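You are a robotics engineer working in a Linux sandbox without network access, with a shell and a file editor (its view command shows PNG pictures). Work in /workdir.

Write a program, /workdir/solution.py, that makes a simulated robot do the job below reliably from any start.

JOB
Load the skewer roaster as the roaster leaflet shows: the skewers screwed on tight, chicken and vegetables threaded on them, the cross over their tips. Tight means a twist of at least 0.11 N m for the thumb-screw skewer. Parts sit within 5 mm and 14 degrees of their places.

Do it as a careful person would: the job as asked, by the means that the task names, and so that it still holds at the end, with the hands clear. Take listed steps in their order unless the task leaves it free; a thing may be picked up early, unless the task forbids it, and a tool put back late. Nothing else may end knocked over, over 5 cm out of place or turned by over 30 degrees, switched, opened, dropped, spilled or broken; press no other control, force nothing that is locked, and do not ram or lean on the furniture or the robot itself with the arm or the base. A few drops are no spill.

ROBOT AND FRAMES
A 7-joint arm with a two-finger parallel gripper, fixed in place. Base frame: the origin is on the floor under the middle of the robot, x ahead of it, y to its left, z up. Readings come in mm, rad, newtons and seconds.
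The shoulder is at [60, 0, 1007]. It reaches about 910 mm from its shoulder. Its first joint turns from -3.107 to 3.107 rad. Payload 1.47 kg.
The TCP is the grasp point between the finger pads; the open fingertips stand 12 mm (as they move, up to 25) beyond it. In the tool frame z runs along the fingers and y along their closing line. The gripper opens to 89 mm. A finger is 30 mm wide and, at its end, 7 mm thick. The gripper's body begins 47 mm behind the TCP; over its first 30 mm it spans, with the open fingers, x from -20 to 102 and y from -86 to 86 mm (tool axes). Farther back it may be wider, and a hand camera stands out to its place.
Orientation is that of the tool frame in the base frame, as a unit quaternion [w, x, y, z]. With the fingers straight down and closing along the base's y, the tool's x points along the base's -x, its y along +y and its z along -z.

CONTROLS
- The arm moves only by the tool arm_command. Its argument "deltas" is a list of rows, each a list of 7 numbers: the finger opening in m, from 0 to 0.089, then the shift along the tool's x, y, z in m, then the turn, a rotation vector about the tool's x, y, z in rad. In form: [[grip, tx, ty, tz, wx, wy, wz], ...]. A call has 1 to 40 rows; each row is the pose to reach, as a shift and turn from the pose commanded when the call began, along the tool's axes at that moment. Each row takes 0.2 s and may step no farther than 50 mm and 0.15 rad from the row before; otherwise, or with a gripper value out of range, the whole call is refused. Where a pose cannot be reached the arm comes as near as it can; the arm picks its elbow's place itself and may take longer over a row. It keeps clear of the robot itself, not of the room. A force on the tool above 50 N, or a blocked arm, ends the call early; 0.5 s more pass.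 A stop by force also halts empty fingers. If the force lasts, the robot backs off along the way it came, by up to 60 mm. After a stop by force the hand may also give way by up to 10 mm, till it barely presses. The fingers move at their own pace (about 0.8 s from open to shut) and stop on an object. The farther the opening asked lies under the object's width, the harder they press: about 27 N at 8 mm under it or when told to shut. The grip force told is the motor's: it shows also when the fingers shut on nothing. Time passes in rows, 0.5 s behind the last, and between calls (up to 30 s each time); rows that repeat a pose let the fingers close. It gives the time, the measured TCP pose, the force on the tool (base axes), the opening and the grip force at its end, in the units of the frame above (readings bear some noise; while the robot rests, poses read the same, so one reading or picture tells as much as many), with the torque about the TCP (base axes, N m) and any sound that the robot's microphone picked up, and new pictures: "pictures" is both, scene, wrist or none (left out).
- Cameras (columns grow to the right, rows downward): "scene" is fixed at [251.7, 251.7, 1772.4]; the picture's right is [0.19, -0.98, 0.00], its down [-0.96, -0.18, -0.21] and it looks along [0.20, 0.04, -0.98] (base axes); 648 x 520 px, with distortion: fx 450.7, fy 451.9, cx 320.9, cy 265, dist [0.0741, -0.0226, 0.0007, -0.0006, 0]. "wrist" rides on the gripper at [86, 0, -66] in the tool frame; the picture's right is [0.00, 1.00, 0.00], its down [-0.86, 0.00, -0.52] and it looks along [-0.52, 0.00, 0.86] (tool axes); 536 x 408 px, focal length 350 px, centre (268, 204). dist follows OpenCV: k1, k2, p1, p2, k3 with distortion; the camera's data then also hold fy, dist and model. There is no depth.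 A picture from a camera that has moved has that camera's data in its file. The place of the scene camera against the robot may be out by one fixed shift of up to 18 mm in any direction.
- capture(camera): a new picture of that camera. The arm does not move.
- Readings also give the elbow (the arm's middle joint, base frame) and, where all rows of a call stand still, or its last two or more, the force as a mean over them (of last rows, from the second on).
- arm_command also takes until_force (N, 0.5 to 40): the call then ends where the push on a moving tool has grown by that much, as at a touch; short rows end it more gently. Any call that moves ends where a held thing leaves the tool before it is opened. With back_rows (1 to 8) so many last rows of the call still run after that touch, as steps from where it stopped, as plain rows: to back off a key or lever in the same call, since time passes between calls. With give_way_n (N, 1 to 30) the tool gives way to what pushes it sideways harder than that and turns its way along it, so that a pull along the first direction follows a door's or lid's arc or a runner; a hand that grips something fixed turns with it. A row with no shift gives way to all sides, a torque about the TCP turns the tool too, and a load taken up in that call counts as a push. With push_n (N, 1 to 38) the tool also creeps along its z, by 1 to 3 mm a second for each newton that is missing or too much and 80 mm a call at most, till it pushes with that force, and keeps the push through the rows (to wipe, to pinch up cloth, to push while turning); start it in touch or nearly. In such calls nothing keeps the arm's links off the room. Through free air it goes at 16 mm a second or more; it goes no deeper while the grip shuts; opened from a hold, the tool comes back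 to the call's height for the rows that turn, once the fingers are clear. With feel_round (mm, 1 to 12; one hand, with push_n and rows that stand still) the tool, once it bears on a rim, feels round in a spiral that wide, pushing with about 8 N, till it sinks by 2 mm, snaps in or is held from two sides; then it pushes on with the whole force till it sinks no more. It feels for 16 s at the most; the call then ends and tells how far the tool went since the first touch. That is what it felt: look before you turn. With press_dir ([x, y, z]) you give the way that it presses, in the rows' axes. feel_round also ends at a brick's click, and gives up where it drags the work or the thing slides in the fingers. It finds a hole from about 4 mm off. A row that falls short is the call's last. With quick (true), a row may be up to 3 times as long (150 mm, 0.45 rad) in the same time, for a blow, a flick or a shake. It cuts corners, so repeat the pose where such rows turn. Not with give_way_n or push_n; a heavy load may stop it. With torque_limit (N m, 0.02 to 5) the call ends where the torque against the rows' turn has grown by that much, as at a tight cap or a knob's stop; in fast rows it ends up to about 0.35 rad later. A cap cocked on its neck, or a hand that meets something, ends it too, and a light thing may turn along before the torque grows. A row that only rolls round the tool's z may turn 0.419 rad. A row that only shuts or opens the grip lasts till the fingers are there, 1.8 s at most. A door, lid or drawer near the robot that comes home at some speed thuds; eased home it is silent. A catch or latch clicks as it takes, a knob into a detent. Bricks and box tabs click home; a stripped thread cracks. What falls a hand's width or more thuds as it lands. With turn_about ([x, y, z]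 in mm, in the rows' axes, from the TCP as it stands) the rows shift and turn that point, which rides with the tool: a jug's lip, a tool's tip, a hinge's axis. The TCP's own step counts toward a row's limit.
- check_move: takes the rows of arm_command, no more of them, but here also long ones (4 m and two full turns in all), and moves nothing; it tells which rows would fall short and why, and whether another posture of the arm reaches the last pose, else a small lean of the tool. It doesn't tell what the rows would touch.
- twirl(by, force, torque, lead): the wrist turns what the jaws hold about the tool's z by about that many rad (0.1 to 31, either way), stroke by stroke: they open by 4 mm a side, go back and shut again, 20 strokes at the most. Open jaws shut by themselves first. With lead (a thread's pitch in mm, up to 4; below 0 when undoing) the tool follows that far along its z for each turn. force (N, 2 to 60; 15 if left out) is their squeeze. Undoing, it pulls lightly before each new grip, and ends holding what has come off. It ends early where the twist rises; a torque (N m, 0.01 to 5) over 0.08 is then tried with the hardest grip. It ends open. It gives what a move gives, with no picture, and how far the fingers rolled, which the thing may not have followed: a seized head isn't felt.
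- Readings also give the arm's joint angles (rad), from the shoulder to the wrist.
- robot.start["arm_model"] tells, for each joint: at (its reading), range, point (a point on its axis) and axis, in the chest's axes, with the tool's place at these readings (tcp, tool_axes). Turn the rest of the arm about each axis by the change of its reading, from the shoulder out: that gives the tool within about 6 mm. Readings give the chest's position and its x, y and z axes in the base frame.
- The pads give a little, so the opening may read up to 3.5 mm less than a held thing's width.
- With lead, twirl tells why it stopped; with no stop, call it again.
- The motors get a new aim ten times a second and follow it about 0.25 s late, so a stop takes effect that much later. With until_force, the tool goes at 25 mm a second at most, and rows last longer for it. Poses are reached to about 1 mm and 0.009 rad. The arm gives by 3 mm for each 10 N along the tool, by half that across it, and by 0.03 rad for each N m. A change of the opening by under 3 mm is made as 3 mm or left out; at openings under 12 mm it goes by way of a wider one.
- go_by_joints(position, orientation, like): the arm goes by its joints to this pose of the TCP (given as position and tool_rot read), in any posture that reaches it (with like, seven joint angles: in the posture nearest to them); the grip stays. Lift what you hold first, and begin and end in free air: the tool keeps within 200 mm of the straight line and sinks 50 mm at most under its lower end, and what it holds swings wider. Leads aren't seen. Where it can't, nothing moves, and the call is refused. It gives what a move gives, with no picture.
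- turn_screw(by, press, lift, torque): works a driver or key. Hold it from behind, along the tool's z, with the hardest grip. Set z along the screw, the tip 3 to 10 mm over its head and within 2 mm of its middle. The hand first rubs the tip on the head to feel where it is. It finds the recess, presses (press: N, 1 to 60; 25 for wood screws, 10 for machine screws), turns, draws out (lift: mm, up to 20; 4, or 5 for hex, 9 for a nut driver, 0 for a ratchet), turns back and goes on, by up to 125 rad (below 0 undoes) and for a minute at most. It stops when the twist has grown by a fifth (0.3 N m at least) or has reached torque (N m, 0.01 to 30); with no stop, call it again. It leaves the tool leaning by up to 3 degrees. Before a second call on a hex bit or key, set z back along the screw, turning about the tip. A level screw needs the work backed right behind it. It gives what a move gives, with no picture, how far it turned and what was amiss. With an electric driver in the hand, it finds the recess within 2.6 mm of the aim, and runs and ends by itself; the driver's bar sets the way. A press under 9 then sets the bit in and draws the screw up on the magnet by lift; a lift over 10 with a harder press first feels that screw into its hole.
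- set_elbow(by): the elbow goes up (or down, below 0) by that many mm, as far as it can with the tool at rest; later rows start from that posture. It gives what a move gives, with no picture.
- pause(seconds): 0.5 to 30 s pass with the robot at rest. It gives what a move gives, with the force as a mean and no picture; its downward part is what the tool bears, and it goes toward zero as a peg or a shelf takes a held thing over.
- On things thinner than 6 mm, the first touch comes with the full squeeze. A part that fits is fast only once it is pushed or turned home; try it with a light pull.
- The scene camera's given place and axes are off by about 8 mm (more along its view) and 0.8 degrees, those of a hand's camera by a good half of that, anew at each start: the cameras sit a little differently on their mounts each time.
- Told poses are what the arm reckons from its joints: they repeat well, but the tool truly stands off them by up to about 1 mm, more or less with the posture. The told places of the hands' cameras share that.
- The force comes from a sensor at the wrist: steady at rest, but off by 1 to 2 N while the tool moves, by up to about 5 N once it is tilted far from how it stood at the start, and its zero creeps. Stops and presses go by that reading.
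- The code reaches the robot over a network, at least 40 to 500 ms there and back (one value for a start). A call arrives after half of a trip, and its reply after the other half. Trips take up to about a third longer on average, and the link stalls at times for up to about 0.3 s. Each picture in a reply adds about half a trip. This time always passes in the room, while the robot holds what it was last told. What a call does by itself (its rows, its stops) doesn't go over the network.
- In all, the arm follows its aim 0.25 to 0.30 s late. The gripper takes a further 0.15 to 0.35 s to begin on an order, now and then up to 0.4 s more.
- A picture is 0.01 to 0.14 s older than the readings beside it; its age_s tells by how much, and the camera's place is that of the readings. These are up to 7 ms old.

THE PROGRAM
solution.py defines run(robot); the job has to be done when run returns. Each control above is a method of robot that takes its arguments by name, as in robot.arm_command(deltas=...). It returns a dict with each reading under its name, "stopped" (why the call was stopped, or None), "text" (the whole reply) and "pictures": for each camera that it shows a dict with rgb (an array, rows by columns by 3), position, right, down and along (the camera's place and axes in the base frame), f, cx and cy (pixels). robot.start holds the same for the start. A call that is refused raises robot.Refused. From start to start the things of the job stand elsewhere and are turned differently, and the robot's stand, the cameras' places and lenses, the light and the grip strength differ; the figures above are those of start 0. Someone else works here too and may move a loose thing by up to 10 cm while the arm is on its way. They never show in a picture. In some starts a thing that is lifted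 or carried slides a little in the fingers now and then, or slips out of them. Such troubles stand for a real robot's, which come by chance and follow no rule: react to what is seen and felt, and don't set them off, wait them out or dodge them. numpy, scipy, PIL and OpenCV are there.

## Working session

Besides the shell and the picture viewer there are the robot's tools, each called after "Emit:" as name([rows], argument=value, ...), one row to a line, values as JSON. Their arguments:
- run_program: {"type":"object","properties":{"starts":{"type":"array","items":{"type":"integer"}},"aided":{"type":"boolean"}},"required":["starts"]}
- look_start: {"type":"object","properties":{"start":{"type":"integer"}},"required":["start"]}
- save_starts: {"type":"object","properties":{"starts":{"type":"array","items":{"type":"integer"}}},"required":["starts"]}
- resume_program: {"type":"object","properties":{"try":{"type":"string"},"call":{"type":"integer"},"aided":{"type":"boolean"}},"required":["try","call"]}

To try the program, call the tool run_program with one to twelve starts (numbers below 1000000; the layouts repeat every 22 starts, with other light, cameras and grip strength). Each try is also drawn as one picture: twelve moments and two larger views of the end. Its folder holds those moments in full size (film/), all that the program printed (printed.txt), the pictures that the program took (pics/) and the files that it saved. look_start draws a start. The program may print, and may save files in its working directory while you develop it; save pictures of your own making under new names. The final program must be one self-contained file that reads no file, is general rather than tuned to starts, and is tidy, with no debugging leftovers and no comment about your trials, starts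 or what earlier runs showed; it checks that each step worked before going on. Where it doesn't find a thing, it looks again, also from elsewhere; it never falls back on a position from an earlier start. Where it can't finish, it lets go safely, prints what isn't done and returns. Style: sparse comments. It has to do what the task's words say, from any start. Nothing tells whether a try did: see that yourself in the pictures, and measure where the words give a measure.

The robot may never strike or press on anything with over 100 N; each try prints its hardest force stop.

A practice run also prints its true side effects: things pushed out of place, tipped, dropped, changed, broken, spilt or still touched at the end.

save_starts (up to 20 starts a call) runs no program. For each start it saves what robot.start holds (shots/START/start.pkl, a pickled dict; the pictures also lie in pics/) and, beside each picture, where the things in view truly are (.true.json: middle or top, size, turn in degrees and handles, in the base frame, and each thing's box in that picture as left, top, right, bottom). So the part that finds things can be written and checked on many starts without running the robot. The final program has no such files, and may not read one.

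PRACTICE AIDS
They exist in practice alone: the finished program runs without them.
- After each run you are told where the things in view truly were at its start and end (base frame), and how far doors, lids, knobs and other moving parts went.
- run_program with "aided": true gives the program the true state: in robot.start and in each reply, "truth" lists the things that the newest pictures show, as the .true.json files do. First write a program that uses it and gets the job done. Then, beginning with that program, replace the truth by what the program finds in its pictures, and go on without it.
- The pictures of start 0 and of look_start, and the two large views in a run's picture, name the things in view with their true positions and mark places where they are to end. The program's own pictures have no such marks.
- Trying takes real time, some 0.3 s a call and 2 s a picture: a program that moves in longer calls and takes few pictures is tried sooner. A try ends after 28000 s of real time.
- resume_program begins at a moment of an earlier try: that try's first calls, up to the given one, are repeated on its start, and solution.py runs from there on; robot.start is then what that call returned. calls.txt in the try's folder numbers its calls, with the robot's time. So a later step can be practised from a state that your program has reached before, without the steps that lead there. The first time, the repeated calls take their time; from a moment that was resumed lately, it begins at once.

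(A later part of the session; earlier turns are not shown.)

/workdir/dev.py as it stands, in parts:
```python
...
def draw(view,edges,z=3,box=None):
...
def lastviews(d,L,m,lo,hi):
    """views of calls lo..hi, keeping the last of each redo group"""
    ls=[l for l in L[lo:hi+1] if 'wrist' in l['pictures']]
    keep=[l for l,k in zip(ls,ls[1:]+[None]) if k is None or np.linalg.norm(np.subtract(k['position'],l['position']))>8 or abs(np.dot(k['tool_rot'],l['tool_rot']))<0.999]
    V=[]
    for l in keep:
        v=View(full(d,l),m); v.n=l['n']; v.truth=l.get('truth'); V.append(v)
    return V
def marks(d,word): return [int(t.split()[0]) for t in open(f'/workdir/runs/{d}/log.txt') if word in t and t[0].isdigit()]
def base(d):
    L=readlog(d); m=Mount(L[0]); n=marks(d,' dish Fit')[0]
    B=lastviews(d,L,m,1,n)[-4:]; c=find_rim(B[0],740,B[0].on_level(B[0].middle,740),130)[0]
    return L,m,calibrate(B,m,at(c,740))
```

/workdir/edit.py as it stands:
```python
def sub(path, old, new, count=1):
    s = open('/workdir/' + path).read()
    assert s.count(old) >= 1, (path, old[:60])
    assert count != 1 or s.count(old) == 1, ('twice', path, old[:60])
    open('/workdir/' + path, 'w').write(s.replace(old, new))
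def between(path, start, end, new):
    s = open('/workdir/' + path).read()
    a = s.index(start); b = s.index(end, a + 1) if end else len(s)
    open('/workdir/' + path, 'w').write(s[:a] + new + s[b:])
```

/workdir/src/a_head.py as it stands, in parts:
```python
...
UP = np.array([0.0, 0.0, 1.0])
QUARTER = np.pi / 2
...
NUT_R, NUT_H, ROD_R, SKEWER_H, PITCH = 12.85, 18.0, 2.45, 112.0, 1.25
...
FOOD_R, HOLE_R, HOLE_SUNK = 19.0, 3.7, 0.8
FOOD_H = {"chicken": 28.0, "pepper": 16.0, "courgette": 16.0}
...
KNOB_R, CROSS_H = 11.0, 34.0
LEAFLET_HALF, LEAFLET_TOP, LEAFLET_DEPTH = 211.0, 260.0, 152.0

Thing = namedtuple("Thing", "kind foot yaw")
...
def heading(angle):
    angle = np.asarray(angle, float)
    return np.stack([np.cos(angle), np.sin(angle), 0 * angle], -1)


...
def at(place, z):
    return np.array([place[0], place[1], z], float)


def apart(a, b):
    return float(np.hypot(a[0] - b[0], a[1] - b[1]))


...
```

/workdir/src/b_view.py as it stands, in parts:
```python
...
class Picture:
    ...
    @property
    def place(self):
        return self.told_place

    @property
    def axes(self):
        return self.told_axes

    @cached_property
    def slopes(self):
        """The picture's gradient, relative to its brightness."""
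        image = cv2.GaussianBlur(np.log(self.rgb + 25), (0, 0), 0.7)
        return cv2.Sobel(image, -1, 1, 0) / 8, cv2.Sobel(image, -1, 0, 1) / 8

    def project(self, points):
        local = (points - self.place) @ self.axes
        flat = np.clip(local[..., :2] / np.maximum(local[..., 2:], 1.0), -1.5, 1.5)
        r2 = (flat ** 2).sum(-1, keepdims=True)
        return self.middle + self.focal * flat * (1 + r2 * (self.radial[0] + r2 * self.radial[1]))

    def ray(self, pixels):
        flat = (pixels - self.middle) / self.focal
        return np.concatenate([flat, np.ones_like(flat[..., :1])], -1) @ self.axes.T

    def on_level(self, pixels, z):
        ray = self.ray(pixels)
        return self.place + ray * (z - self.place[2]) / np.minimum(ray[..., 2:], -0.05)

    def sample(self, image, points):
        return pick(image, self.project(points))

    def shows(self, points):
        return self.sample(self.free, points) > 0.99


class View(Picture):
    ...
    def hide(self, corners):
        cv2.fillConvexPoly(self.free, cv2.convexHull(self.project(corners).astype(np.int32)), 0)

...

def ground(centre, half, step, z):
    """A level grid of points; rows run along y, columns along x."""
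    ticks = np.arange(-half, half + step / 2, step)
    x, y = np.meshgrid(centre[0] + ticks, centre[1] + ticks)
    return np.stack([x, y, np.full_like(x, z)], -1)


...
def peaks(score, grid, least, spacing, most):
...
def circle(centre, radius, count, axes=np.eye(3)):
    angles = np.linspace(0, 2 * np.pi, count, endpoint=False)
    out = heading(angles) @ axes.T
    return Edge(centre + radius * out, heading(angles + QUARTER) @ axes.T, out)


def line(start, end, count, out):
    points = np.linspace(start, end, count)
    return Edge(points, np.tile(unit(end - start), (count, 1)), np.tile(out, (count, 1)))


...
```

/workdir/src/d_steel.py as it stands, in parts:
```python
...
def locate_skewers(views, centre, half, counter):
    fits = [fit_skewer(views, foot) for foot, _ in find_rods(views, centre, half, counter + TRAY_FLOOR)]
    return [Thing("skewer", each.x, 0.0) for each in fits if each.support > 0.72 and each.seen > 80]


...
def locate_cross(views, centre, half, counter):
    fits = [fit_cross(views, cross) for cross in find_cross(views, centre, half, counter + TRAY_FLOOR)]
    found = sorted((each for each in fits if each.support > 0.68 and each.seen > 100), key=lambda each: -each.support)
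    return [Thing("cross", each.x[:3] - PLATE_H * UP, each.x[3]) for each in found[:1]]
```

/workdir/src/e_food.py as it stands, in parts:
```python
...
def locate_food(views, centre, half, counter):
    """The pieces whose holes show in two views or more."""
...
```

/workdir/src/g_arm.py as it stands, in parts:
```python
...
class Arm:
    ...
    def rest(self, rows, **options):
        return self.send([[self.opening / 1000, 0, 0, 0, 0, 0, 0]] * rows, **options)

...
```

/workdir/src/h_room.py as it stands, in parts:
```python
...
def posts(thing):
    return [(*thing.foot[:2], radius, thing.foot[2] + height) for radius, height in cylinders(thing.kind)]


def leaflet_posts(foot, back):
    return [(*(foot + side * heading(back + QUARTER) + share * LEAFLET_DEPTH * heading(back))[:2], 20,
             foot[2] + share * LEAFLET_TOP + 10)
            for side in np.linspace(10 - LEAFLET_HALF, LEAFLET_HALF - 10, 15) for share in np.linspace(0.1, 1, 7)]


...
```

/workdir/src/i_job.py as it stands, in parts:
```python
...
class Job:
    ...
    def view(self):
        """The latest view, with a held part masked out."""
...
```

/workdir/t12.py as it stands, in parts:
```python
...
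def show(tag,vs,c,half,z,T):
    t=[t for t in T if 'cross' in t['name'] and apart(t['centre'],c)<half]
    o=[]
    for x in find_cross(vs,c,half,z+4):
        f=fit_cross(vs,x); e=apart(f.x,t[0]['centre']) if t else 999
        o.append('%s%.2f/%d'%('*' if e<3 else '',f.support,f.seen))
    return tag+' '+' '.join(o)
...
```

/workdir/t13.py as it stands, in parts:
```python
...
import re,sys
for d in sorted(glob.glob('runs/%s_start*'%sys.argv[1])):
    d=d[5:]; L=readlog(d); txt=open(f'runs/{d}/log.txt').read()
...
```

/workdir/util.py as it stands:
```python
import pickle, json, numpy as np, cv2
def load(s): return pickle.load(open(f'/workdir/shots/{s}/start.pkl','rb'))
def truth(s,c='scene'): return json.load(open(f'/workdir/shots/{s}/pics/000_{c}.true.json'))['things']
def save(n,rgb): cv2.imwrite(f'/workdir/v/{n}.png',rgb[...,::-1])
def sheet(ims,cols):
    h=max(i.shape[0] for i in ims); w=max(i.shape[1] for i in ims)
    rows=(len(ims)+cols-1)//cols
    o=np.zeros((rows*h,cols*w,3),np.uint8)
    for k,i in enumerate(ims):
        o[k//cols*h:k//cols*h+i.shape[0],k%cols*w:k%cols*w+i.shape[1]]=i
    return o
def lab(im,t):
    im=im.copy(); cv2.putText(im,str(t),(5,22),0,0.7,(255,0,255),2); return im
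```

Emit:
run_program(starts=[60,61,62,63,64,65], aided=true)

```text
start 60: the program ran to its end; ended at 472 s after 151 calls; force stops 0; side effects: none; picture: runs/020_start60/film.png
truly, at the start (base frame, mm): spiced chicken chunk middle [238.0, 539.0, 758.0], turned 122.0 degrees; spiced chicken chunk middle [381.0, 601.0, 754.0], turned 162.0 degrees; red pepper chunk middle [381.0, 470.0, 752.0], turned -42.0 degrees; spiced chicken chunk middle [247.0, 674.0, 754.0], turned -138.0 degrees; spiced chicken chunk middle [279.0, 469.0, 758.0], turned 23.0 degrees; courgette round middle [288.0, 367.0, 752.0], turned -22.0 degrees; spiced chicken chunk middle [119.0, 537.0, 754.0], turned 45.0 degrees; spiced chicken chunk middle [232.0, 417.0, 758.0], turned 48.0 degrees; courgette round middle [241.0, 315.0, 752.0], turned -2.0 degrees; spiced chicken chunk middle [172.0, 590.0, 754.0], turned 21.0 degrees; spiced chicken chunk middle [185.0, 365.0, 758.0], turned 73.0 degrees; red pepper chunk middle [334.0, 418.0, 752.0], turned 18.0 degrees; top cross middle [648.0, 116.0, 761.0], turned -45.0 degrees; thumb-screw skewer middle [490.0, 29.0, 800.0], turned -45.0 degrees; thumb-screw skewer middle [561.0, -41.0, 800.0], turned -45.0 degrees; thumb-screw skewer middle [538.0, 77.0, 800.0], turned -45.0 degrees
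truly, at the end (base frame, mm): spiced chicken chunk middle [381.0, 601.0, 754.0], turned 162.0 degrees; red pepper chunk middle [396.0, 434.0, 756.0], turned -54.0 degrees; courgette round middle [286.0, 372.0, 752.0], turned -23.0 degrees; courgette round middle [247.0, 280.0, 752.0], turned -14.0 degrees; spiced chicken chunk middle [294.0, 336.0, 762.0], turned 14.0 degrees; red pepper chunk middle [334.0, 419.0, 752.0], turned 17.0 degrees; top cross middle [640.0, 126.0, 761.0], turned -46.0 degrees; thumb-screw skewer middle [490.0, 29.0, 800.0], turned -45.0 degrees; thumb-screw skewer middle [561.0, -41.0, 800.0], turned -45.0 degrees; thumb-screw skewer middle [530.0, 104.0, 800.0], turned -27.0 degrees; thumb-screw skewer middle [505.0, 144.0, 751.0], turned -44.0 degrees; steel tray middle [600.0, 68.0, 745.0], turned -45.0 degrees; cast-iron roaster dish middle [437.0, 267.0, 750.0], turned -45.0 degrees; roaster leaflet middle [665.0, 448.0, 873.0], turned -52.0 degrees

start 61: the program ran to its end; ended at 493 s after 154 calls; force stops 0; side effects: none; picture: runs/020_start61/film.png
truly, at the start (base frame, mm): spiced chicken chunk middle [166.0, 590.0, 754.0], turned -46.0 degrees; spiced chicken chunk middle [382.0, 629.0, 754.0], turned 112.0 degrees; red pepper chunk middle [346.0, 506.0, 752.0], turned 56.0 degrees; spiced chicken chunk middle [273.0, 607.0, 758.0], turned -178.0 degrees; spiced chicken chunk middle [278.0, 476.0, 758.0], turned 20.0 degrees; courgette round middle [303.0, 361.0, 752.0], turned -50.0 degrees; spiced chicken chunk middle [196.0, 479.0, 758.0], turned 133.0 degrees; spiced chicken chunk middle [250.0, 403.0, 758.0], turned -85.0 degrees; courgette round middle [220.0, 308.0, 752.0],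 turned -140.0 degrees; spiced chicken chunk middle [41.0, 465.0, 754.0], turned -123.0 degrees; spiced chicken chunk middle [179.0, 377.0, 758.0], turned 70.0 degrees; red pepper chunk middle [346.0, 426.0, 752.0], turned 46.0 degrees; top cross middle [656.0, 97.0, 761.0], turned 145.0 degrees; thumb-screw skewer middle [490.0, 33.0, 800.0], turned -42.0 degrees; thumb-screw skewer middle [564.0, -33.0, 800.0], turned -42.0 degrees; thumb-screw skewer middle [535.0, 84.0, 800.0], turned -42.0 degrees
truly, at the end (base frame, mm): spiced chicken chunk middle [166.0, 590.0, 754.0], turned -46.0 degrees; spiced chicken chunk middle [373.0, 616.0, 758.0], turned 114.0 degrees; red pepper chunk middle [378.0, 458.0, 752.0], turned 31.0 degrees; spiced chicken chunk middle [273.0, 607.0, 758.0], turned -178.0 degrees; spiced chicken chunk middle [278.0, 476.0, 758.0], turned 20.0 degrees; courgette round middle [327.0, 363.0, 757.0], turned 97.0 degrees; spiced chicken chunk middle [307.0, 418.0, 758.0], turned 133.0 degrees; spiced chicken chunk middle [250.0, 403.0, 758.0], turned -86.0 degrees; courgette round middle [220.0, 308.0, 752.0], turned -140.0 degrees; spiced chicken chunk middle [41.0, 465.0, 754.0], turned -123.0 degrees; spiced chicken chunk middle [247.0, 365.0, 758.0], turned 64.0 degrees; red pepper chunk middle [346.0, 426.0, 752.0], turned 46.0 degrees; top cross middle [656.0, 96.0, 761.0], turned 145.0 degrees; thumb-screw skewer middle [479.0, 150.0, 796.0], turned 43.0 degrees; thumb-screw skewer middle [564.0, -33.0, 800.0], turned -42.0 degrees; thumb-screw skewer middle [529.0, 109.0, 800.0], turned -17.0 degrees

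start 62: the program ran to its end; ended at 500 s after 170 calls; force stops 0; side effects: none; picture: runs/020_start62/film.png
truly, at the start (base frame, mm): spiced chicken chunk middle [507.0, 204.0, 754.0], turned 7.0 degrees; spiced chicken chunk middle [658.0, 147.0, 754.0], turned -43.0 degrees; red pepper chunk middle [553.0, -35.0, 752.0], turned -90.0 degrees; spiced chicken chunk middle [561.0, 124.0, 758.0], turned -114.0 degrees; spiced chicken chunk middle [483.0, 40.0, 758.0], turned -25.0 degrees; courgette round middle [413.0, -35.0, 752.0], turned -70.0 degrees; spiced chicken chunk middle [401.0, 109.0, 758.0], turned -174.0 degrees; spiced chicken chunk middle [413.0, 40.0, 758.0], turned 0.0 degrees; courgette round middle [343.0, -35.0, 752.0], turned -50.0 degrees; spiced chicken chunk middle [491.0, 138.0, 758.0], turned 58.0 degrees; spiced chicken chunk middle [343.0, 40.0, 758.0], turned 25.0 degrees; red pepper chunk middle [483.0, -35.0, 752.0], turned -30.0 degrees; top cross middle [496.0, -467.0, 761.0], turned -92.0 degrees; thumb-screw skewer middle [325.0, -412.0, 800.0], turned -92.0 degrees; thumb-screw skewer middle [322.0, -511.0, 800.0], turned -92.0 degrees; thumb-screw skewer middle [393.0, -414.0, 800.0], turned -92.0 degrees
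truly, at the end (base frame, mm): spiced chicken chunk middle [507.0, 204.0, 754.0], turned 7.0 degrees; spiced chicken chunk middle [658.0, 147.0, 754.0], turned -43.0 degrees; red pepper chunk middle [552.0, -34.0, 752.0], turned -90.0 degrees; spiced chicken chunk middle [561.0, 124.0, 758.0], turned -114.0 degrees; spiced chicken chunk middle [517.0, 14.0, 762.0], turned 56.0 degrees; courgette round middle [429.0, -70.0, 756.0], turned -81.0 degrees; spiced chicken chunk middle [401.0, 109.0, 758.0], turned -174.0 degrees; spiced chicken chunk middle [411.0, 46.0, 758.0], turned 4.0 degrees; courgette round middle [343.0, -35.0, 752.0], turned -50.0 degrees; spiced chicken chunk middle [491.0, 138.0, 758.0], turned 58.0 degrees; spiced chicken chunk middle [440.0, 15.0, 762.0], turned -14.0 degrees; red pepper chunk middle [464.0, -46.0, 752.0], turned -51.0 degrees; top cross middle [487.0, -385.0, 766.0], turned -93.0 degrees; thumb-screw skewer middle [314.0, -279.0, 748.0], turned 68.0 degrees; thumb-screw skewer middle [425.0, -295.0, 771.0], turned 1.0 degrees; thumb-screw skewer middle [370.0, -370.0, 754.0], turned 149.0 degrees

start 63: the program ran to its end; ended at 496 s after 151 calls; force stops 0; side effects: none; picture: runs/020_start63/film.png
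truly, at the start (base frame, mm): spiced chicken chunk middle [202.0, 585.0, 758.0], turned 152.0 degrees; spiced chicken chunk middle [363.0, 631.0, 758.0], turned -5.0 degrees; red pepper chunk middle [416.0, 578.0, 752.0], turned -45.0 degrees; spiced chicken chunk middle [272.0, 641.0, 758.0], turned 40.0 degrees; spiced chicken chunk middle [313.0, 582.0, 758.0], turned 20.0 degrees; courgette round middle [317.0, 479.0, 752.0], turned -25.0 degrees; spiced chicken chunk middle [226.0, 727.0, 754.0], turned -64.0 degrees; spiced chicken chunk middle [248.0, 523.0, 758.0], turned -9.0 degrees; courgette round middle [261.0, 422.0, 752.0], turned 94.0 degrees; spiced chicken chunk middle [88.0, 577.0, 754.0], turned -29.0 degrees; spiced chicken chunk middle [208.0, 468.0, 758.0], turned -167.0 degrees; red pepper chunk middle [366.0, 529.0, 752.0], turned 15.0 degrees; top cross middle [677.0, 252.0, 761.0], turned -44.0 degrees; thumb-screw skewer middle [521.0, 161.0, 800.0], turned -44.0 degrees; thumb-screw skewer middle [594.0, 92.0, 800.0], turned -44.0 degrees; thumb-screw skewer middle [568.0, 210.0, 800.0], turned -44.0 degrees
truly, at the end (base frame, mm): spiced chicken chunk middle [202.0, 585.0, 758.0], turned 152.0 degrees; spiced chicken chunk middle [363.0, 631.0, 758.0], turned -5.0 degrees; red pepper chunk middle [416.0, 578.0, 752.0], turned -45.0 degrees; spiced chicken chunk middle [272.0, 641.0, 758.0], turned 40.0 degrees; spiced chicken chunk middle [313.0, 582.0, 758.0], turned 20.0 degrees; courgette round middle [317.0, 479.0, 752.0], turned -25.0 degrees; spiced chicken chunk middle [403.0, 541.0, 758.0], turned -101.0 degrees; spiced chicken chunk middle [286.0, 507.0, 758.0], turned -14.0 degrees; courgette round middle [287.0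, 419.0, 752.0], turned 90.0 degrees; spiced chicken chunk middle [88.0, 577.0, 754.0], turned -29.0 degrees; spiced chicken chunk middle [208.0, 468.0, 758.0], turned -167.0 degrees; red pepper chunk middle [407.0, 485.0, 755.0], turned 31.0 degrees; top cross middle [629.0, 292.0, 765.0], turned -39.0 degrees; thumb-screw skewer middle [521.0, 161.0, 800.0], turned -44.0 degrees; thumb-screw skewer middle [592.0, 398.0, 748.0], turned -135.0 degrees; thumb-screw skewer middle [562.0, 270.0, 780.0], turned -7.0 degrees

start 64: the program ran to its end; ended at 475 s after 161 calls; force stops 0; side effects: none; picture: runs/020_start64/film.png
truly, at the start (base frame, mm): spiced chicken chunk middle [219.0, 594.0, 758.0], turned 178.0 degrees; spiced chicken chunk middle [292.0, 561.0, 758.0], turned -5.0 degrees; red pepper chunk middle [345.0, 508.0, 752.0], turned -45.0 degrees; spiced chicken chunk middle [299.0, 645.0, 754.0], turned -143.0 degrees; spiced chicken chunk middle [268.0, 491.0, 758.0], turned -118.0 degrees; courgette round middle [246.0, 409.0, 752.0], turned -25.0 degrees; spiced chicken chunk middle [82.0, 455.0, 758.0], turned -148.0 degrees; spiced chicken chunk middle [193.0, 462.0, 758.0], turned 45.0 degrees; courgette round middle [210.0, 351.0, 752.0], turned 55.0 degrees; spiced chicken chunk middle [111.0, 599.0, 754.0], turned 107.0 degrees; spiced chicken chunk middle [144.0, 412.0, 758.0], turned 70.0 degrees; red pepper chunk middle [322.0, 447.0, 752.0], turned 118.0 degrees; top cross middle [615.0, 157.0, 761.0], turned -42.0 degrees; thumb-screw skewer middle [463.0, 61.0, 800.0], turned -42.0 degrees; thumb-screw skewer middle [537.0, -6.0, 800.0], turned -42.0 degrees; thumb-screw skewer middle [508.0, 112.0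, 800.0], turned -42.0 degrees
truly, at the end (base frame, mm): spiced chicken chunk middle [256.0, 562.0, 758.0], turned 172.0 degrees; spiced chicken chunk middle [319.0, 533.0, 758.0], turned -14.0 degrees; red pepper chunk middle [395.0, 446.0, 748.0], turned 174.0 degrees; spiced chicken chunk middle [299.0, 645.0, 754.0], turned -143.0 degrees; spiced chicken chunk middle [268.0, 491.0, 758.0], turned -118.0 degrees; courgette round middle [281.0, 392.0, 756.0], turned -35.0 degrees; spiced chicken chunk middle [82.0, 455.0, 758.0], turned -148.0 degrees; spiced chicken chunk middle [289.0, 457.0, 758.0], turned -170.0 degrees; courgette round middle [210.0, 351.0, 752.0], turned 55.0 degrees; spiced chicken chunk middle [111.0, 599.0, 754.0], turned 107.0 degrees; spiced chicken chunk middle [144.0, 412.0, 758.0], turned 70.0 degrees; red pepper chunk middle [327.0, 451.0, 752.0], turned 114.0 degrees; top cross middle [552.0, 218.0, 766.0], turned -37.0 degrees; thumb-screw skewer middle [463.0, 61.0, 800.0], turned -42.0 degrees; thumb-screw skewer middle [528.0, 65.0, 800.0], turned -8.0 degrees; thumb-screw skewer middle [505.0, 126.0, 800.0], turned -22.0 degrees

start 65: the program ran to its end; ended at 489 s after 152 calls; force stops 0; side effects: none; picture: runs/020_start65/film.png
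truly, at the start (base frame, mm): spiced chicken chunk middle [600.0, 352.0, 754.0], turned 135.0 degrees; spiced chicken chunk middle [637.0, 222.0, 754.0], turned 76.0 degrees; red pepper chunk middle [553.0, 115.0, 752.0], turned -90.0 degrees; spiced chicken chunk middle [380.0, 354.0, 754.0], turned 164.0 degrees; spiced chicken chunk middle [483.0, 190.0, 758.0], turned -25.0 degrees; courgette round middle [413.0, 115.0, 752.0], turned -70.0 degrees; spiced chicken chunk middle [486.0, 354.0, 754.0], turned -40.0 degrees; spiced chicken chunk middle [413.0, 190.0, 758.0], turned 0.0 degrees; courgette round middle [343.0, 115.0, 752.0], turned -50.0 degrees; spiced chicken chunk middle [489.0, 255.0, 758.0], turned 164.0 degrees; spiced chicken chunk middle [343.0, 190.0, 758.0], turned 25.0 degrees; red pepper chunk middle [483.0, 115.0, 752.0], turned -30.0 degrees; top cross middle [506.0, -333.0, 761.0], turned -87.0 degrees; thumb-screw skewer middle [330.0, -294.0, 800.0], turned -87.0 degrees; thumb-screw skewer middle [337.0, -394.0, 800.0], turned -87.0 degrees; thumb-screw skewer middle [398.0, -290.0, 800.0], turned -87.0 degrees
truly, at the end (base frame, mm): spiced chicken chunk middle [600.0, 352.0, 754.0], turned 135.0 degrees; spiced chicken chunk middle [637.0, 222.0, 754.0], turned 76.0 degrees; red pepper chunk middle [548.0, 103.0, 752.0], turned -94.0 degrees; spiced chicken chunk middle [380.0, 354.0, 754.0], turned 164.0 degrees; spiced chicken chunk middle [486.0, 170.0, 758.0], turned -31.0 degrees; courgette round middle [432.0, 99.0, 752.0], turned -82.0 degrees; spiced chicken chunk middle [486.0, 354.0, 754.0], turned -40.0 degrees; spiced chicken chunk middle [413.0, 190.0, 758.0], turned 0.0 degrees; courgette round middle [343.0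, 115.0, 752.0], turned -50.0 degrees; spiced chicken chunk middle [489.0, 255.0, 758.0], turned 164.0 degrees; spiced chicken chunk middle [386.0, 140.0, 758.0], turned 20.0 degrees; red pepper chunk middle [483.0, 115.0, 752.0], turned -30.0 degrees; top cross middle [508.0, -330.0, 761.0], turned -86.0 degrees; thumb-screw skewer middle [330.0, -294.0, 800.0], turned -87.0 degrees; thumb-screw skewer middle [368.0, -362.0, 800.0], turned -40.0 degrees; thumb-screw skewer middle [418.0, -250.0, 800.0], turned -57.0 degrees
```

```bash
cd /workdir && cat > t21.py <<'EOF'
from dev import *
import sys
for d in sorted(glob.glob('runs/%s_start*'%sys.argv[1])):
    seen=set(); print(d)
    for t in open(d+'/log.txt'):
        if ' DROP ' in t:
            w=t.split(); T=eval(t[t.index('] ')+2:].split(' ',2)[2]); new=[x for x in T if (x[0],tuple(x[1])) not in seen]
            seen|={(x[0],tuple(x[1])) for x in T}
            if new: print(' ',w[0],w[2],'from z',t[t.index('] ')+2:].split()[0],new)
        if 'TROUBLE' in t or 'Traceback' in t: print(' ',t[:100].strip())
EOF
python t21.py 020
```

```text
runs/020_start60
  63 pepper from z 833.4 [('red peppe', [396.0, 434.0, 756.0], -54.0, 15)]
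  82 chicken from z 870.8 [('spiced ch', [324.0, 370.0, 762.0], 170.0, 90)]
  123 chicken from z 882.5 [('spiced ch', [334.0, 378.0, 762.0], 170.0, 90), ('spiced ch', [294.0, 336.0, 762.0], 14.0, 90)]
runs/020_start61
  82 chicken from z 933.8 [('spiced ch', [373.0, 616.0, 758.0], 114.0, 90)]
  113 courgette from z 878.5 [('courgette', [327.0, 363.0, 757.0], 97.0, 162)]
runs/020_start62
  36 chicken from z 859.9 [('spiced ch', [537.0, 24.0, 758.0], -60.0, 180)]
  51 skewer from z 870.5 [('thumb-scr', [371.0, -371.0, 754.0], 143.0, 89)]
  83 chicken from z 875.2 [('spiced ch', [433.0, 8.0, 762.0], -16.0, 90)]
  118 courgette from z 851.6 [('courgette', [429.0, -70.0, 756.0], -81.0, 15), ('spiced ch', [440.0, 15.0, 762.0], -14.0, 90)]
  137 chicken from z 853.0 [('spiced ch', [517.0, 14.0, 762.0], 56.0, 90)]
  153 skewer from z 922.2 [('thumb-scr', [314.0, -279.0, 748.0], 68.0, 96), ('thumb-scr', [370.0, -370.0, 754.0], 144.0, 89)]
  170 cross from z 914.5 [('thumb-scr', [425.0, -295.0, 771.0], 1.0, 70)]
runs/020_start63
  60 pepper from z 875.4 [('red peppe', [407.0, 485.0, 755.0], 31.0, 153)]
  135 skewer from z 943.0 [('thumb-scr', [592.0, 398.0, 748.0], -135.0, 96), ('thumb-scr', [563.0, 270.0, 781.0], -9.0, 62)]
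  151 cross from z 871.2 [('thumb-scr', [562.0, 270.0, 780.0], -7.0, 62)]
runs/020_start64
  64 pepper from z 877.9 [('red peppe', [395.0, 446.0, 748.0], 174.0, 180)]
  81 chicken from z 864.0 [('spiced ch', [289.0, 457.0, 758.0], -170.0, 180)]
  110 courgette from z 858.3 [('courgette', [281.0, 392.0, 756.0], -35.0, 16)]
runs/020_start65
```

```bash
cd /workdir && cat > t22.py <<'EOF'
from dev import *
import sys
cases=[]
for d in sorted(glob.glob('runs/020_start*')):
    d=d[5:]; L,m,c=base(d); lines=open(f'runs/{d}/log.txt').read().split('\n')
    for i,t in enumerate(lines):
        if ' DROP ' not in t: continue
        w=t.split(); kind=w[2]; rest=t[t.index('] ')+2:].split(' ',2); n0=int(rest[1]); n1=int(w[0])
        spot=np.array(t[t.index('[')+1:t.index(']')].split(),float)
        V=lastviews(d,L,m,n0+1,n1); D=[]; n=n1
        for u in lines[i+1:]:
            if ' DROP ' in u or ' take ' in u: break
            if ' DOWN ' in u: D.append(lastviews(d,L,m,n+1,int(u.split()[0]))[-1]); n=int(u.split()[0])
        T={(k['name'],tuple(k['centre'])):k for v in V for k in v.truth}
        for v in V+D: v.__dict__.pop('slopes',None)
        cases.append(dict(d=d,n=n1,kind=kind,spot=spot,V=V,D=D,T=list(T.values()),dish=c.x))
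for c in cases:
    for v in c['V']+c['D']: v.rgb=v.rgb.astype(np.uint8); del v.red,v.grey,v.bright; v.free=v.free.astype(np.uint8); v.unmasked=v.unmasked.astype(np.uint8)
pickle.dump(cases,open('drops.pkl','wb'))
ims=[]
for c in cases:
    for v in c['D']: ims.append(lab(v.rgb[204-100:204+100,268-107:268+107],'%s %d'%(c['d'][-2:],c['n'])))
print(len(ims)); save('a',sheet(ims,6))
EOF
python t22.py; cat >> dev.py <<'EOF'
def drops():
    cases=pickle.load(open('/workdir/drops.pkl','rb'))
    for c in cases:
        for v in c['V']+c['D']:
            v.rgb=v.rgb.astype(np.float32); r,g,b=v.rgb.transpose(2,0,1); v.red=(r-g)-0.7*np.abs(g-b); v.grey,v.bright=v.rgb.mean(2),np.minimum(v.rgb.max(2),140); v.free=v.free.astype(np.float32); v.unmasked=v.unmasked.astype(np.float32)
        yield c
EOF
```

```text
24
```

View /workdir/v/a.png

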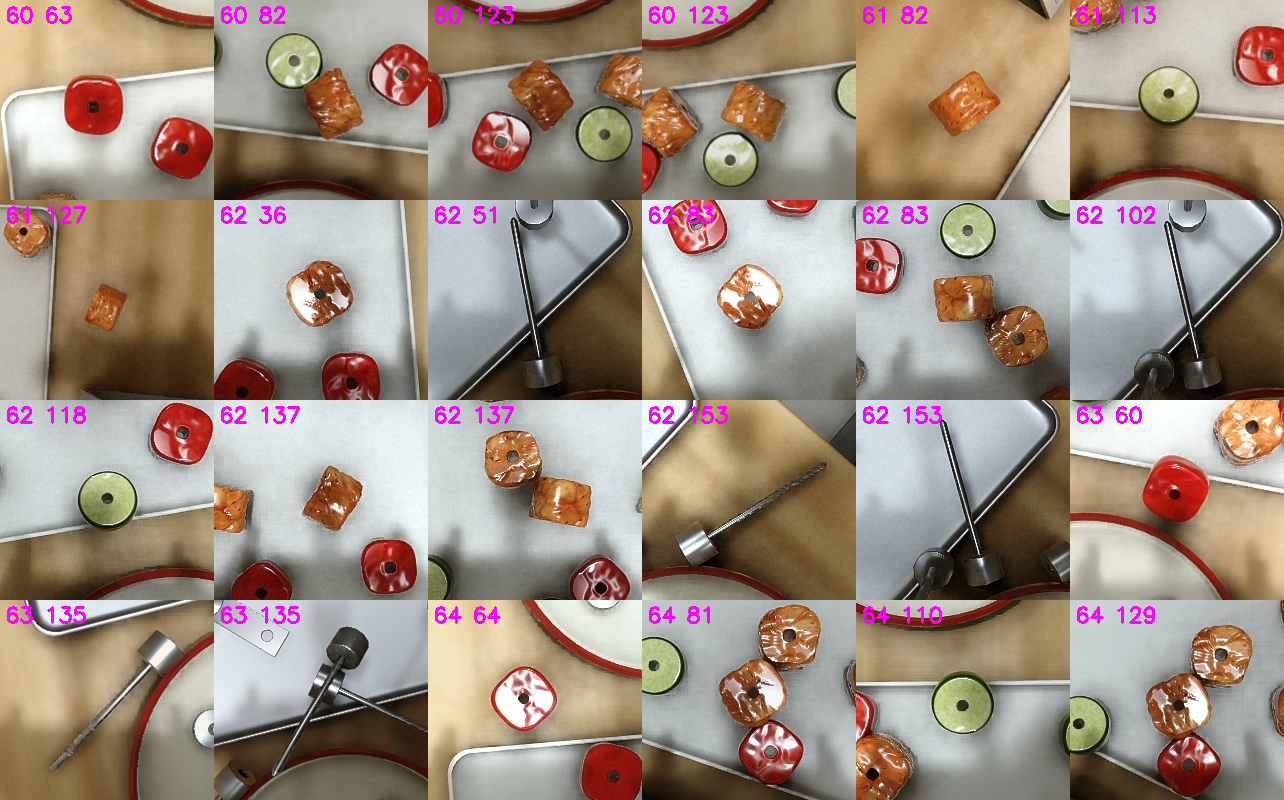

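```bash
cd /workdir && python - <<'EOF'
from edit import *
sub('src/b_view.py','''def ground(centre, half, step, z):
    """A level grid of points; rows run along y, columns along x."""
    ticks = np.arange(-half, half + step / 2, step)
    x, y = np.meshgrid(centre[0] + ticks, centre[1] + ticks)
    return np.stack([x, y, np.full_like(x, z)], -1)
''','''def ground(centre, half, step, z, yaw=0.0):
    """A level grid of points whose column count grows along the yaw."""
    ticks = np.arange(-half, half + step / 2, step)
    return at(centre, z) + ticks[:, None] * heading(yaw) + ticks[:, None, None] * heading(yaw + QUARTER)
''')
EOF
cat > src/f_fallen.py <<'EOF'
# ---------------------------------------------------------------- parts that lie on their side

def patch(image, step, lengthwise, sideways):
    """For each point of a grid, the mean over a rectangle given by two spans in mm from that point."""
    spans = np.round(np.array([lengthwise, sideways]) / step).astype(int)
    size = spans[:, 1] - spans[:, 0] + 1
    return np.roll(cv2.blur(image.astype(np.float32), size.tolist(), anchor=(0, 0)), -spans[::-1, 0], (0, 1))


def lying_food_score(view, kind, grid, step):
    """How well a piece's colour fills a rectangle of its size, and ends there."""
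    tint = (view.logs[..., 0] - view.logs[..., 1]) * (-1 if kind == "courgette" else 1)
    tint = np.clip((tint - np.quantile(tint[view.free > 0], 0.88)) / 0.15, 0, 1)
    filled = view.sample(tint, grid) * view.shows(grid)
    half = FOOD_H[kind] / 2
    inner = patch(filled, step, (1 - half, half - 1), (1 - FOOD_R, FOOD_R - 1))
    outer = patch(filled, step, (-half - 5, half + 5), (-FOOD_R - 5, FOOD_R + 5))
    return 1.6 * inner - 1.2 * outer


def lying_skewer_score(view, _, grid, step):
    """How clearly the flanks of a rod and the outline of a nut show."""
    image = cv2.GaussianBlur(view.sample(view.logs, grid), (0, 0), 0.6)
    dx, dy = (np.abs(cv2.Sobel(image, -1, *order)).max(2) / 8 for order in ((1, 0), (0, 1)))
    along, across = (cv2.dilate(np.clip((a - 2 * b) / 0.04, 0, 1) * view.shows(grid), np.ones((3, 3)))
                     for a, b in ((dy, dx), (dx, dy)))
    foot, top = -LYING_GRIP, NUT_H - LYING_GRIP
    rod = np.minimum(*(patch(along, step, (top + 4, foot + SKEWER_H - 10), (y, y)) for y in (-ROD_R, ROD_R)))
    beside = np.maximum(*(patch(along, step, (top + 4, foot + SKEWER_H - 10), (y, y)) for y in (-9, 9)))
    flank = np.minimum(*(patch(along, step, (foot + 3, top - 3), (y, y)) for y in (-NUT_R, NUT_R)))
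    ends = np.mean([patch(across, step, (x, x), (-10, 10)) for x in (foot, top)], 0)
    return np.sqrt(np.maximum((rod - 0.5 * beside) * (2 * flank + ends) / 3, 0))


def find_lying(view, kind, centre, half, counter):
    """The best score for a lying part, the point of its axis to grip it at, and the way its top points."""
    score, height, count = (lying_skewer_score, 12, 120) if kind == "skewer" else (lying_food_score, FOOD_R + 2, 48)
    found = []
    for yaw in np.arange(count) * 2 * np.pi / count:
        grid = ground(centre, half + 60, 1.25, counter + height, yaw)
        near = np.linalg.norm(grid - grid.mean((0, 1)), axis=2) < half
        found += [(value, Thing(kind, point, yaw)) for point, value in peaks(score(view, kind, grid, 1.25) * near, grid, -1, 1, 1)]
    return max(found, key=lambda each: each[0])


EOF
python - <<'EOF'
from edit import *
sub('src/b_view.py','''    @cached_property
    def slopes(self):
        """The picture's gradient, relative to its brightness."""
        image = cv2.GaussianBlur(np.log(self.rgb + 25), (0, 0), 0.7)
        return cv2.Sobel(image, -1, 1, 0) / 8, cv2.Sobel(image, -1, 0, 1) / 8
''','''    @cached_property
    def logs(self):
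        return cv2.GaussianBlur(np.log(self.rgb + 25), (0, 0), 0.7)

    @cached_property
    def slopes(self):
        """The picture's gradient, relative to its brightness."""
        return cv2.Sobel(self.logs, -1, 1, 0) / 8, cv2.Sobel(self.logs, -1, 0, 1) / 8
''')
sub('src/a_head.py','LEAFLET_HALF,','LYING_GRIP = 45.0\nLEAFLET_HALF,')
EOF
cat > t23.py <<'EOF'
from dev import *
import sys
def kindof(t): return next((k for k in ('skewer','chicken','pepper','courgette','cross') if k in t['name']),None)
def hideall(v,c):
    ob=[]
    for t in c['T']:
        k=kindof(t)
        if k and not 40<t['tilt']<140: ob+=posts(Thing(k,at(t['centre'],t['centre'][2]-t['size'][2]/2),0))
        if 'leaflet' in t['name']:
            b=np.radians(t['yaw']+90); ob+=leaflet_posts(at(t['centre'],740)-LEAFLET_DEPTH/2*heading(b),b)
    ob+=[(*p[:2],8,761) for p in circle(c['dish'][:3],97,48).points]
    for x,y,r,top in ob: v.hide(np.concatenate([circle(np.array([x,y,z]),r,12).points for z in (740,top)]))
if __name__=='__main__':
  for c in drops():
    k=c['kind']
    if k=='cross' or k not in sys.argv[1:]: continue
    LY=[t for t in c['T'] if kindof(t)==k and 40<t['tilt']<140]
    o=[]; t0=time.time()
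    for v in c['V']+c['D']:
        hideall(v,c); down=v in c['D']
        s,th=find_lying(v,k,v.on_level(v.middle,755) if down else c['spot'],40 if down else 200,740)
        mid=th.foot+(11*heading(th.yaw) if k=='skewer' else 0)
        t=min(LY,key=lambda t:apart(t['centre'],mid),default=None)
        o.append('%s%.2f'%('D' if down else '',s)+('/%.0f/%.0f'%(apart(t['centre'],mid),np.degrees(th.yaw)) if t else ''))
    print(c['d'][-2:],c['n'],k,len(LY),o,'%.1fs'%(time.time()-t0))
EOF
python t23.py chicken pepper courgette
```

```text
60 31 chicken 0 ['0.54', '0.58', '0.45'] 7.5s
60 63 pepper 0 ['0.59', '0.30', '0.54', 'D0.02'] 7.7s
60 82 chicken 1 ['0.74/8/60', '0.71/9/150', '0.78/3/75', 'D0.84/1/82'] 7.7s
60 110 courgette 0 ['0.04', '0.04', '0.05'] 7.4s
60 123 chicken 2 ['0.81/3/105', '0.77/2/82', '0.66/6/82', 'D0.85/2/75', 'D0.87/3/105'] 8.3s
61 36 chicken 0 ['0.18', '0.53', '0.21'] 7.1s
61 68 pepper 0 ['0.75', '0.62', '0.82'] 7.2s
61 82 chicken 1 ['0.70/6/120', '0.69/7/112', '0.83/201/45', 'D0.85/1/22'] 7.6s
61 113 courgette 0 ['0.07', '0.04', '0.05', 'D0.00'] 7.6s
61 127 chicken 1 ['0.29/137/45', '0.41/241/128', '0.35/154/128', 'D0.87/1/22'] 7.7s
62 36 chicken 0 ['0.27', '0.39', '0.32', 'D0.01'] 7.6s
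62 68 pepper 0 ['0.79', '0.50', '0.43'] 7.4s
62 83 chicken 1 ['0.84/1/75', '0.63/1/82', '0.77/7/150', 'D0.01/112/75', 'D0.85/2/75'] 8.0s
62 118 courgette 0 ['0.05', '0.05', '0.04', 'D0.01'] 8.1s
62 137 chicken 2 ['0.79/8/158', '0.72/10/142', '0.88/1/150', 'D0.87/0/142', 'D0.83/1/75'] 8.0s
63 32 chicken 0 ['0.23', '0.35', '0.41'] 7.3s
63 60 pepper 0 ['0.32', '0.38', '0.22', 'D0.07'] 7.5s
63 76 chicken 0 ['0.19', '0.28', '0.25'] 7.3s
63 105 courgette 0 ['0.05', '0.04', '0.05'] 7.5s
63 119 chicken 0 ['0.21', '0.51', '0.21'] 7.1s
64 34 chicken 0 ['0.27', '0.49', '0.59'] 6.2s
64 64 pepper 0 ['0.30', '0.39', '0.33', 'D0.05'] 6.2s
64 81 chicken 0 ['0.19', '0.43', '0.20', 'D0.03'] 6.4s
64 110 courgette 0 ['0.03', '0.02', '0.04', 'D0.02'] 6.8s
64 129 chicken 0 ['0.55', '0.47', '0.34', 'D0.01'] 7.0s
65 32 chicken 0 ['0.18', '0.27', '0.18'] 6.6s
65 60 pepper 0 ['0.80', '0.60', '0.80'] 6.5s
65 76 chicken 0 ['0.18', '0.19', '0.36', '0.30'] 8.5s
65 108 courgette 0 ['0.04', '0.07', '0.05'] 6.7s
65 122 chicken 0 ['0.18', '0.38', '0.34'] 6.6s
```

```bash
cd /workdir && python t23.py skewer
```

```text
60 45 skewer 0 ['0.87', '0.70', '0.62'] 28.3s
60 97 skewer 0 ['0.71', '0.82', '0.74'] 22.4s
60 138 skewer 0 ['0.76', '0.83', '0.70'] 25.0s
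61 52 skewer 0 ['0.90', '0.78', '0.61'] 26.6s
61 98 skewer 0 ['0.67', '0.67', '0.65'] 27.0s
61 141 skewer 0 ['0.65', '0.67', '0.67'] 27.3s
62 51 skewer 1 ['0.89/9/237', '0.78/2/240', '0.80/3/234', 'D0.84/1/234'] 25.5s
62 102 skewer 1 ['0.85/8/237', '0.62/96/75', '0.79/2/237', 'D0.89/1/234'] 27.7s
62 153 skewer 2 ['0.88/9/237', '0.73/27/153', '0.79/5/159', 'D0.73/1/156', 'D0.83/1/234'] 30.4s
63 46 skewer 0 ['0.90', '0.83', '0.73'] 24.4s
63 90 skewer 0 ['0.85', '0.89', '0.69'] 21.2s
63 135 skewer 2 ['0.89/46/186', '0.92/53/186', '0.72/51/219', 'D0.64/1/84', 'D0.87/49/189'] 24.7s
64 50 skewer 0 ['0.71', '0.65', '0.60'] 22.2s
64 96 skewer 0 ['0.72', '0.69', '0.75'] 21.3s
64 144 skewer 0 ['0.70', '0.67', '0.68'] 26.2s
65 46 skewer 0 ['0.86', '0.72', '0.58'] 25.9s
65 94 skewer 0 ['0.59', '0.67', '0.64'] 22.3s
65 139 skewer 0 ['0.61', '0.62', '0.58'] 22.3s
```

```bash
cd /workdir && cat > t24.py <<'EOF'
from t23 import *
want=[x.split(',') for x in sys.argv[1:]]; ims=[]
for c in drops():
    for d,n,i in want:
        if c['d'][-2:]==d and c['n']==int(n):
            v=(c['V']+c['D'])[int(i)]; hideall(v,c); k=c['kind']; s,th=find_lying(v,k,c['spot'],200,740)
            v.rgb*=(0.6+0.4*v.free[...,None])
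            e=[line(th.foot-45*heading(th.yaw),th.foot+67*heading(th.yaw),8,UP)] if k=='skewer' else [circle(th.foot,19,12)]
            ims.append(lab(draw(v,e,1,(214,214)),'%s %.2f'%(k[:3],s)))
save('a',sheet(ims,6))
EOF
python t24.py 60,45,0 60,97,1 61,52,0 63,46,0 63,90,1 65,46,0 64,96,2 61,141,1 61,68,2 61,82,2 62,68,0 65,60,0 60,31,1 64,34,2 60,63,0 61,98,0 65,94,1 64,50,0
```

```text
(no output)
```

View /workdir/v/a.png

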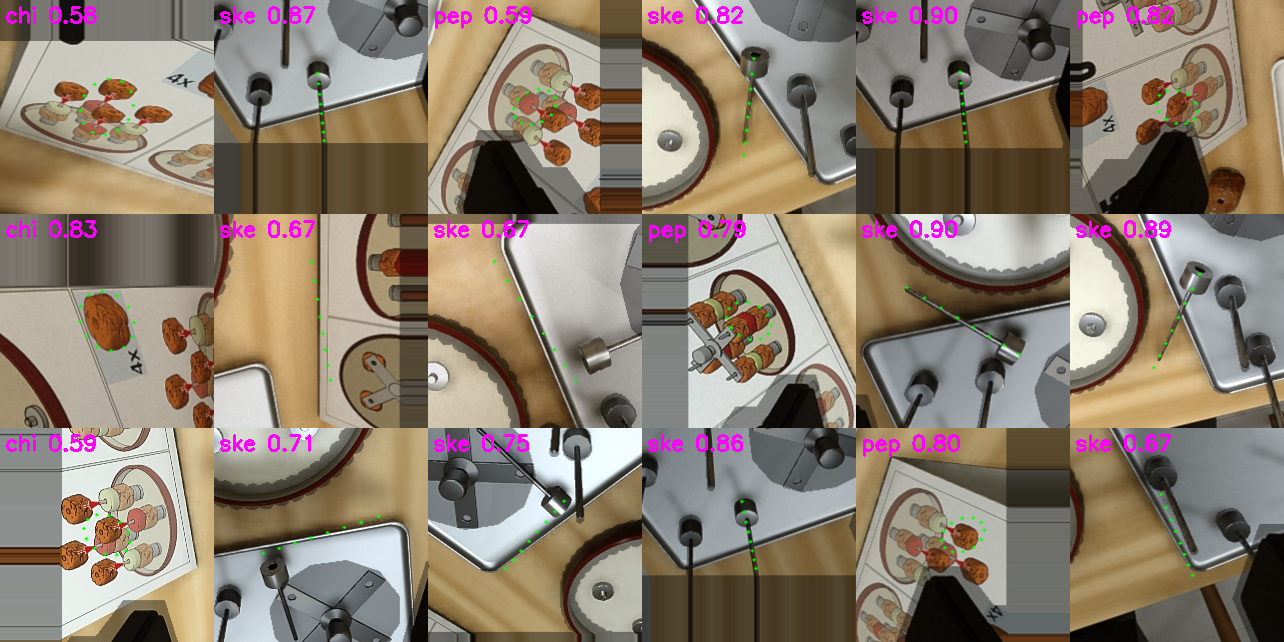

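```bash
cd /workdir && python - <<'EOF'
from edit import *
between('src/f_fallen.py','    foot, top = -LYING_GRIP','def find_lying(','''    foot, top, tip = np.array([0, NUT_H, SKEWER_H]) - LYING_GRIP

    def both_sides(start, end, radius):
        return np.minimum(*(patch(along, step, (start, end), (y, y)) for y in (-radius, radius)))

    beyond = np.maximum(both_sides(foot - 25, foot - 8, ROD_R), both_sides(tip + 10, tip + 27, ROD_R))
    rod = both_sides(top + 4, tip - 10, ROD_R) - 0.7 * beyond
    ends = np.mean([patch(across, step, (x, x), (-10, 10)) for x in (foot, top)], 0)
    return np.sqrt(np.maximum(rod * (2 * both_sides(foot + 3, top - 3, NUT_R) + ends) / 3, 0))


''')
EOF
cat > t25.py <<'EOF'
from dev import *
import re
out={}
for c in drops():
    txt=open(f"runs/{c['d']}/log.txt").read(); lf=np.array(re.findall(r'-?\d+\.\d*',[t for t in txt.split('\n') if ' leaflet ' in t][-1]),float)
    th=locate_food(c['V'],c['spot'],231,c['dish'][2])+locate_skewers(c['V'],c['spot'],231,c['dish'][2])+locate_cross(c['V'],c['spot'],231,c['dish'][2])
    out[c['d'],c['n']]=([tuple(t) for t in th],lf)
    k=c['kind']; T=[t for t in c['T'] if k in t['name'] and apart(t['centre'],c['spot'])<130 and not 40<t['tilt']<140]
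    miss=[(t['centre'],t['tilt']) for t in T if not any(x.kind==k and apart(x.foot,t['centre'])<9 for x in th)]
    if miss or k=='cross': print(c['d'],c['n'],k,'missed',miss,[(t['centre'],t['tilt']) for t in T] if k=='cross' else '')
pickle.dump(out,open('drops_things.pkl','wb'))
EOF
python t25.py
python - <<'EOF'
from edit import *
between('t23.py','def hideall','if __name__','''TH=pickle.load(open('drops_things.pkl','rb'))
def hideall(v,c):
    th,lf=TH[c['d'],c['n']]
    ob=[p for t in th for p in posts(Thing(*t))]+leaflet_posts(lf[:3],lf[3])
    ob+=[(*p[:2],8,761) for p in circle(c['dish'][:3],97,48).points]
    for x,y,r,top in ob: v.hide(np.concatenate([circle(np.array([x,y,z]),r,12).points for z in (740,top)]))
''')
EOF
(python t23.py chicken pepper > o1.txt &  python t23.py skewer > o2.txt; wait); cut -c1-110 o1.txt o2.txt
```

```text
020_start60 151 cross missed [] [([640.0, 126.0, 761.0], 0)]
020_start61 154 cross missed [] [([656.0, 96.0, 761.0], 0)]
020_start62 170 cross missed [([487.0, -385.0, 766.0], 5)] [([487.0, -385.0, 766.0], 5)]
020_start63 151 cross missed [([629.0, 292.0, 765.0], 4)] [([629.0, 292.0, 765.0], 4)]
020_start64 161 cross missed [([552.0, 218.0, 766.0], 5)] [([552.0, 218.0, 766.0], 5)]
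020_start65 152 cross missed [] [([508.0, -330.0, 761.0], 0)]
Still running in the background as job /tmp/bash_jobs.1000/fe3b474d2b44 (pid 6626).
```

```bash
cd /workdir && cut -c1-110 o1.txt o2.txt
```

```text
60 31 chicken 0 ['0.27', '0.23', '0.22'] 7.1s
60 63 pepper 0 ['0.73', '0.72', '0.73', 'D0.07'] 7.5s
60 82 chicken 1 ['0.73/9/52', '0.71/9/158', '0.79/4/82', 'D0.83/1/82'] 7.2s
60 123 chicken 2 ['0.81/3/105', '0.77/2/82', '0.66/6/75', 'D0.85/2/75', 'D0.87/3/105'] 7.2s
61 36 chicken 0 ['0.16', '0.53', '0.22'] 6.9s
61 68 pepper 0 ['0.34', '0.74', '0.69'] 7.1s
61 82 chicken 1 ['0.70/6/120', '0.69/7/112', '0.66/7/112', 'D0.85/1/22'] 7.1s
61 127 chicken 1 ['0.18/331/172', '0.40/241/128', '0.19/325/135', 'D0.87/1/22'] 7.3s
62 36 chicken 0 ['0.45', '0.36', '0.30', 'D0.00'] 7.3s
62 68 pepper 0 ['0.39', '0.26', '0.34'] 7.0s
62 83 chicken 1 ['0.84/1/75', '0.63/1/82', '0.76/8/142', 'D0.00/98/75', 'D0.85/2/75'] 7.9s
62 137 chicken 2 ['0.74/10/142', '0.72/10/142', '0.88/1/150', 'D0.85/0/142', 'D0.78/1/75'] 7.6s
63 32 chicken 0 ['0.24', '0.57', '0.71'] 7.0s
63 60 pepper 0 ['0.71', '0.48', '0.22', 'D0.14'] 7.4s
63 76 chicken 0 ['0.20', '0.27', '0.41'] 6.7s
63 119 chicken 0 ['0.21', '0.51', '0.20'] 6.9s
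64 34 chicken 0 ['0.27', '0.54', '0.28'] 6.9s
64 64 pepper 0 ['0.28', '0.40', '0.25', 'D0.03'] 7.4s
64 81 chicken 0 ['0.73', '0.45', '0.24', 'D0.02'] 7.6s
64 129 chicken 0 ['0.38', '0.23', '0.16', 'D0.02'] 7.3s
65 32 chicken 0 ['0.15', '0.27', '0.18'] 7.2s
65 60 pepper 0 ['0.76', '0.30', '0.73'] 6.9s
65 76 chicken 0 ['0.14', '0.14', '0.33', '0.50'] 10.0s
65 122 chicken 0 ['0.75', '0.37', '0.30'] 6.6s
60 45 skewer 0 ['0.82', '0.69', '0.67'] 31.0s
60 97 skewer 0 ['0.84', '0.89', '0.93'] 30.6s
60 138 skewer 0 ['0.95', '0.92', '0.90'] 30.7s
61 52 skewer 0 ['0.81', '0.76', '0.74'] 29.7s
61 98 skewer 0 ['0.74', '0.78', '0.81'] 30.5s
61 141 skewer 0 ['0.77', '0.78', '0.74'] 30.7s
62 51 skewer 1 ['0.94/9/237', '0.95/2/237', '0.97/3/237', 'D0.99/2/237'] 32.2s
62 102 skewer 1 ['0.93/7/237', '0.73/105/81', '0.90/3/237', 'D0.99/1/237'] 32.4s
62 153 skewer 2 ['0.93/9/237', '0.88/27/153', '0.87/4/156', 'D0.84/1/156', 'D0.99/1/237'] 34.3s
63 46 skewer 0 ['0.94', '0.92', '0.92'] 32.9s
63 90 skewer 0 ['0.95', '0.94', '0.85'] 32.0s
63 135 skewer 2 ['0.92/45/189', '0.95/53/186', '0.89/48/201', 'D0.69/1/84', 'D0.94/1/93'] 35.4s
64 50 skewer 0 ['0.80', '0.74', '0.74'] 31.6s
64 96 skewer 0 ['0.88', '0.86', '0.92'] 31.8s
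64 144 skewer 0 ['0.84', '0.79', '0.85'] 30.4s
65 46 skewer 0 ['0.76', '0.74', '0.65'] 31.1s
65 94 skewer 0 ['0.77', '0.82', '0.74'] 29.7s
65 139 skewer 0 ['0.73', '0.74', '0.73'] 30.6s
```

```bash
cd /workdir && python t24.py 60,45,0 61,52,0 64,50,0 65,94,1 65,139,0 61,141,1 60,63,0 61,68,1 63,32,2 64,81,0 65,60,0 65,122,0
```

```text
(no output)
```

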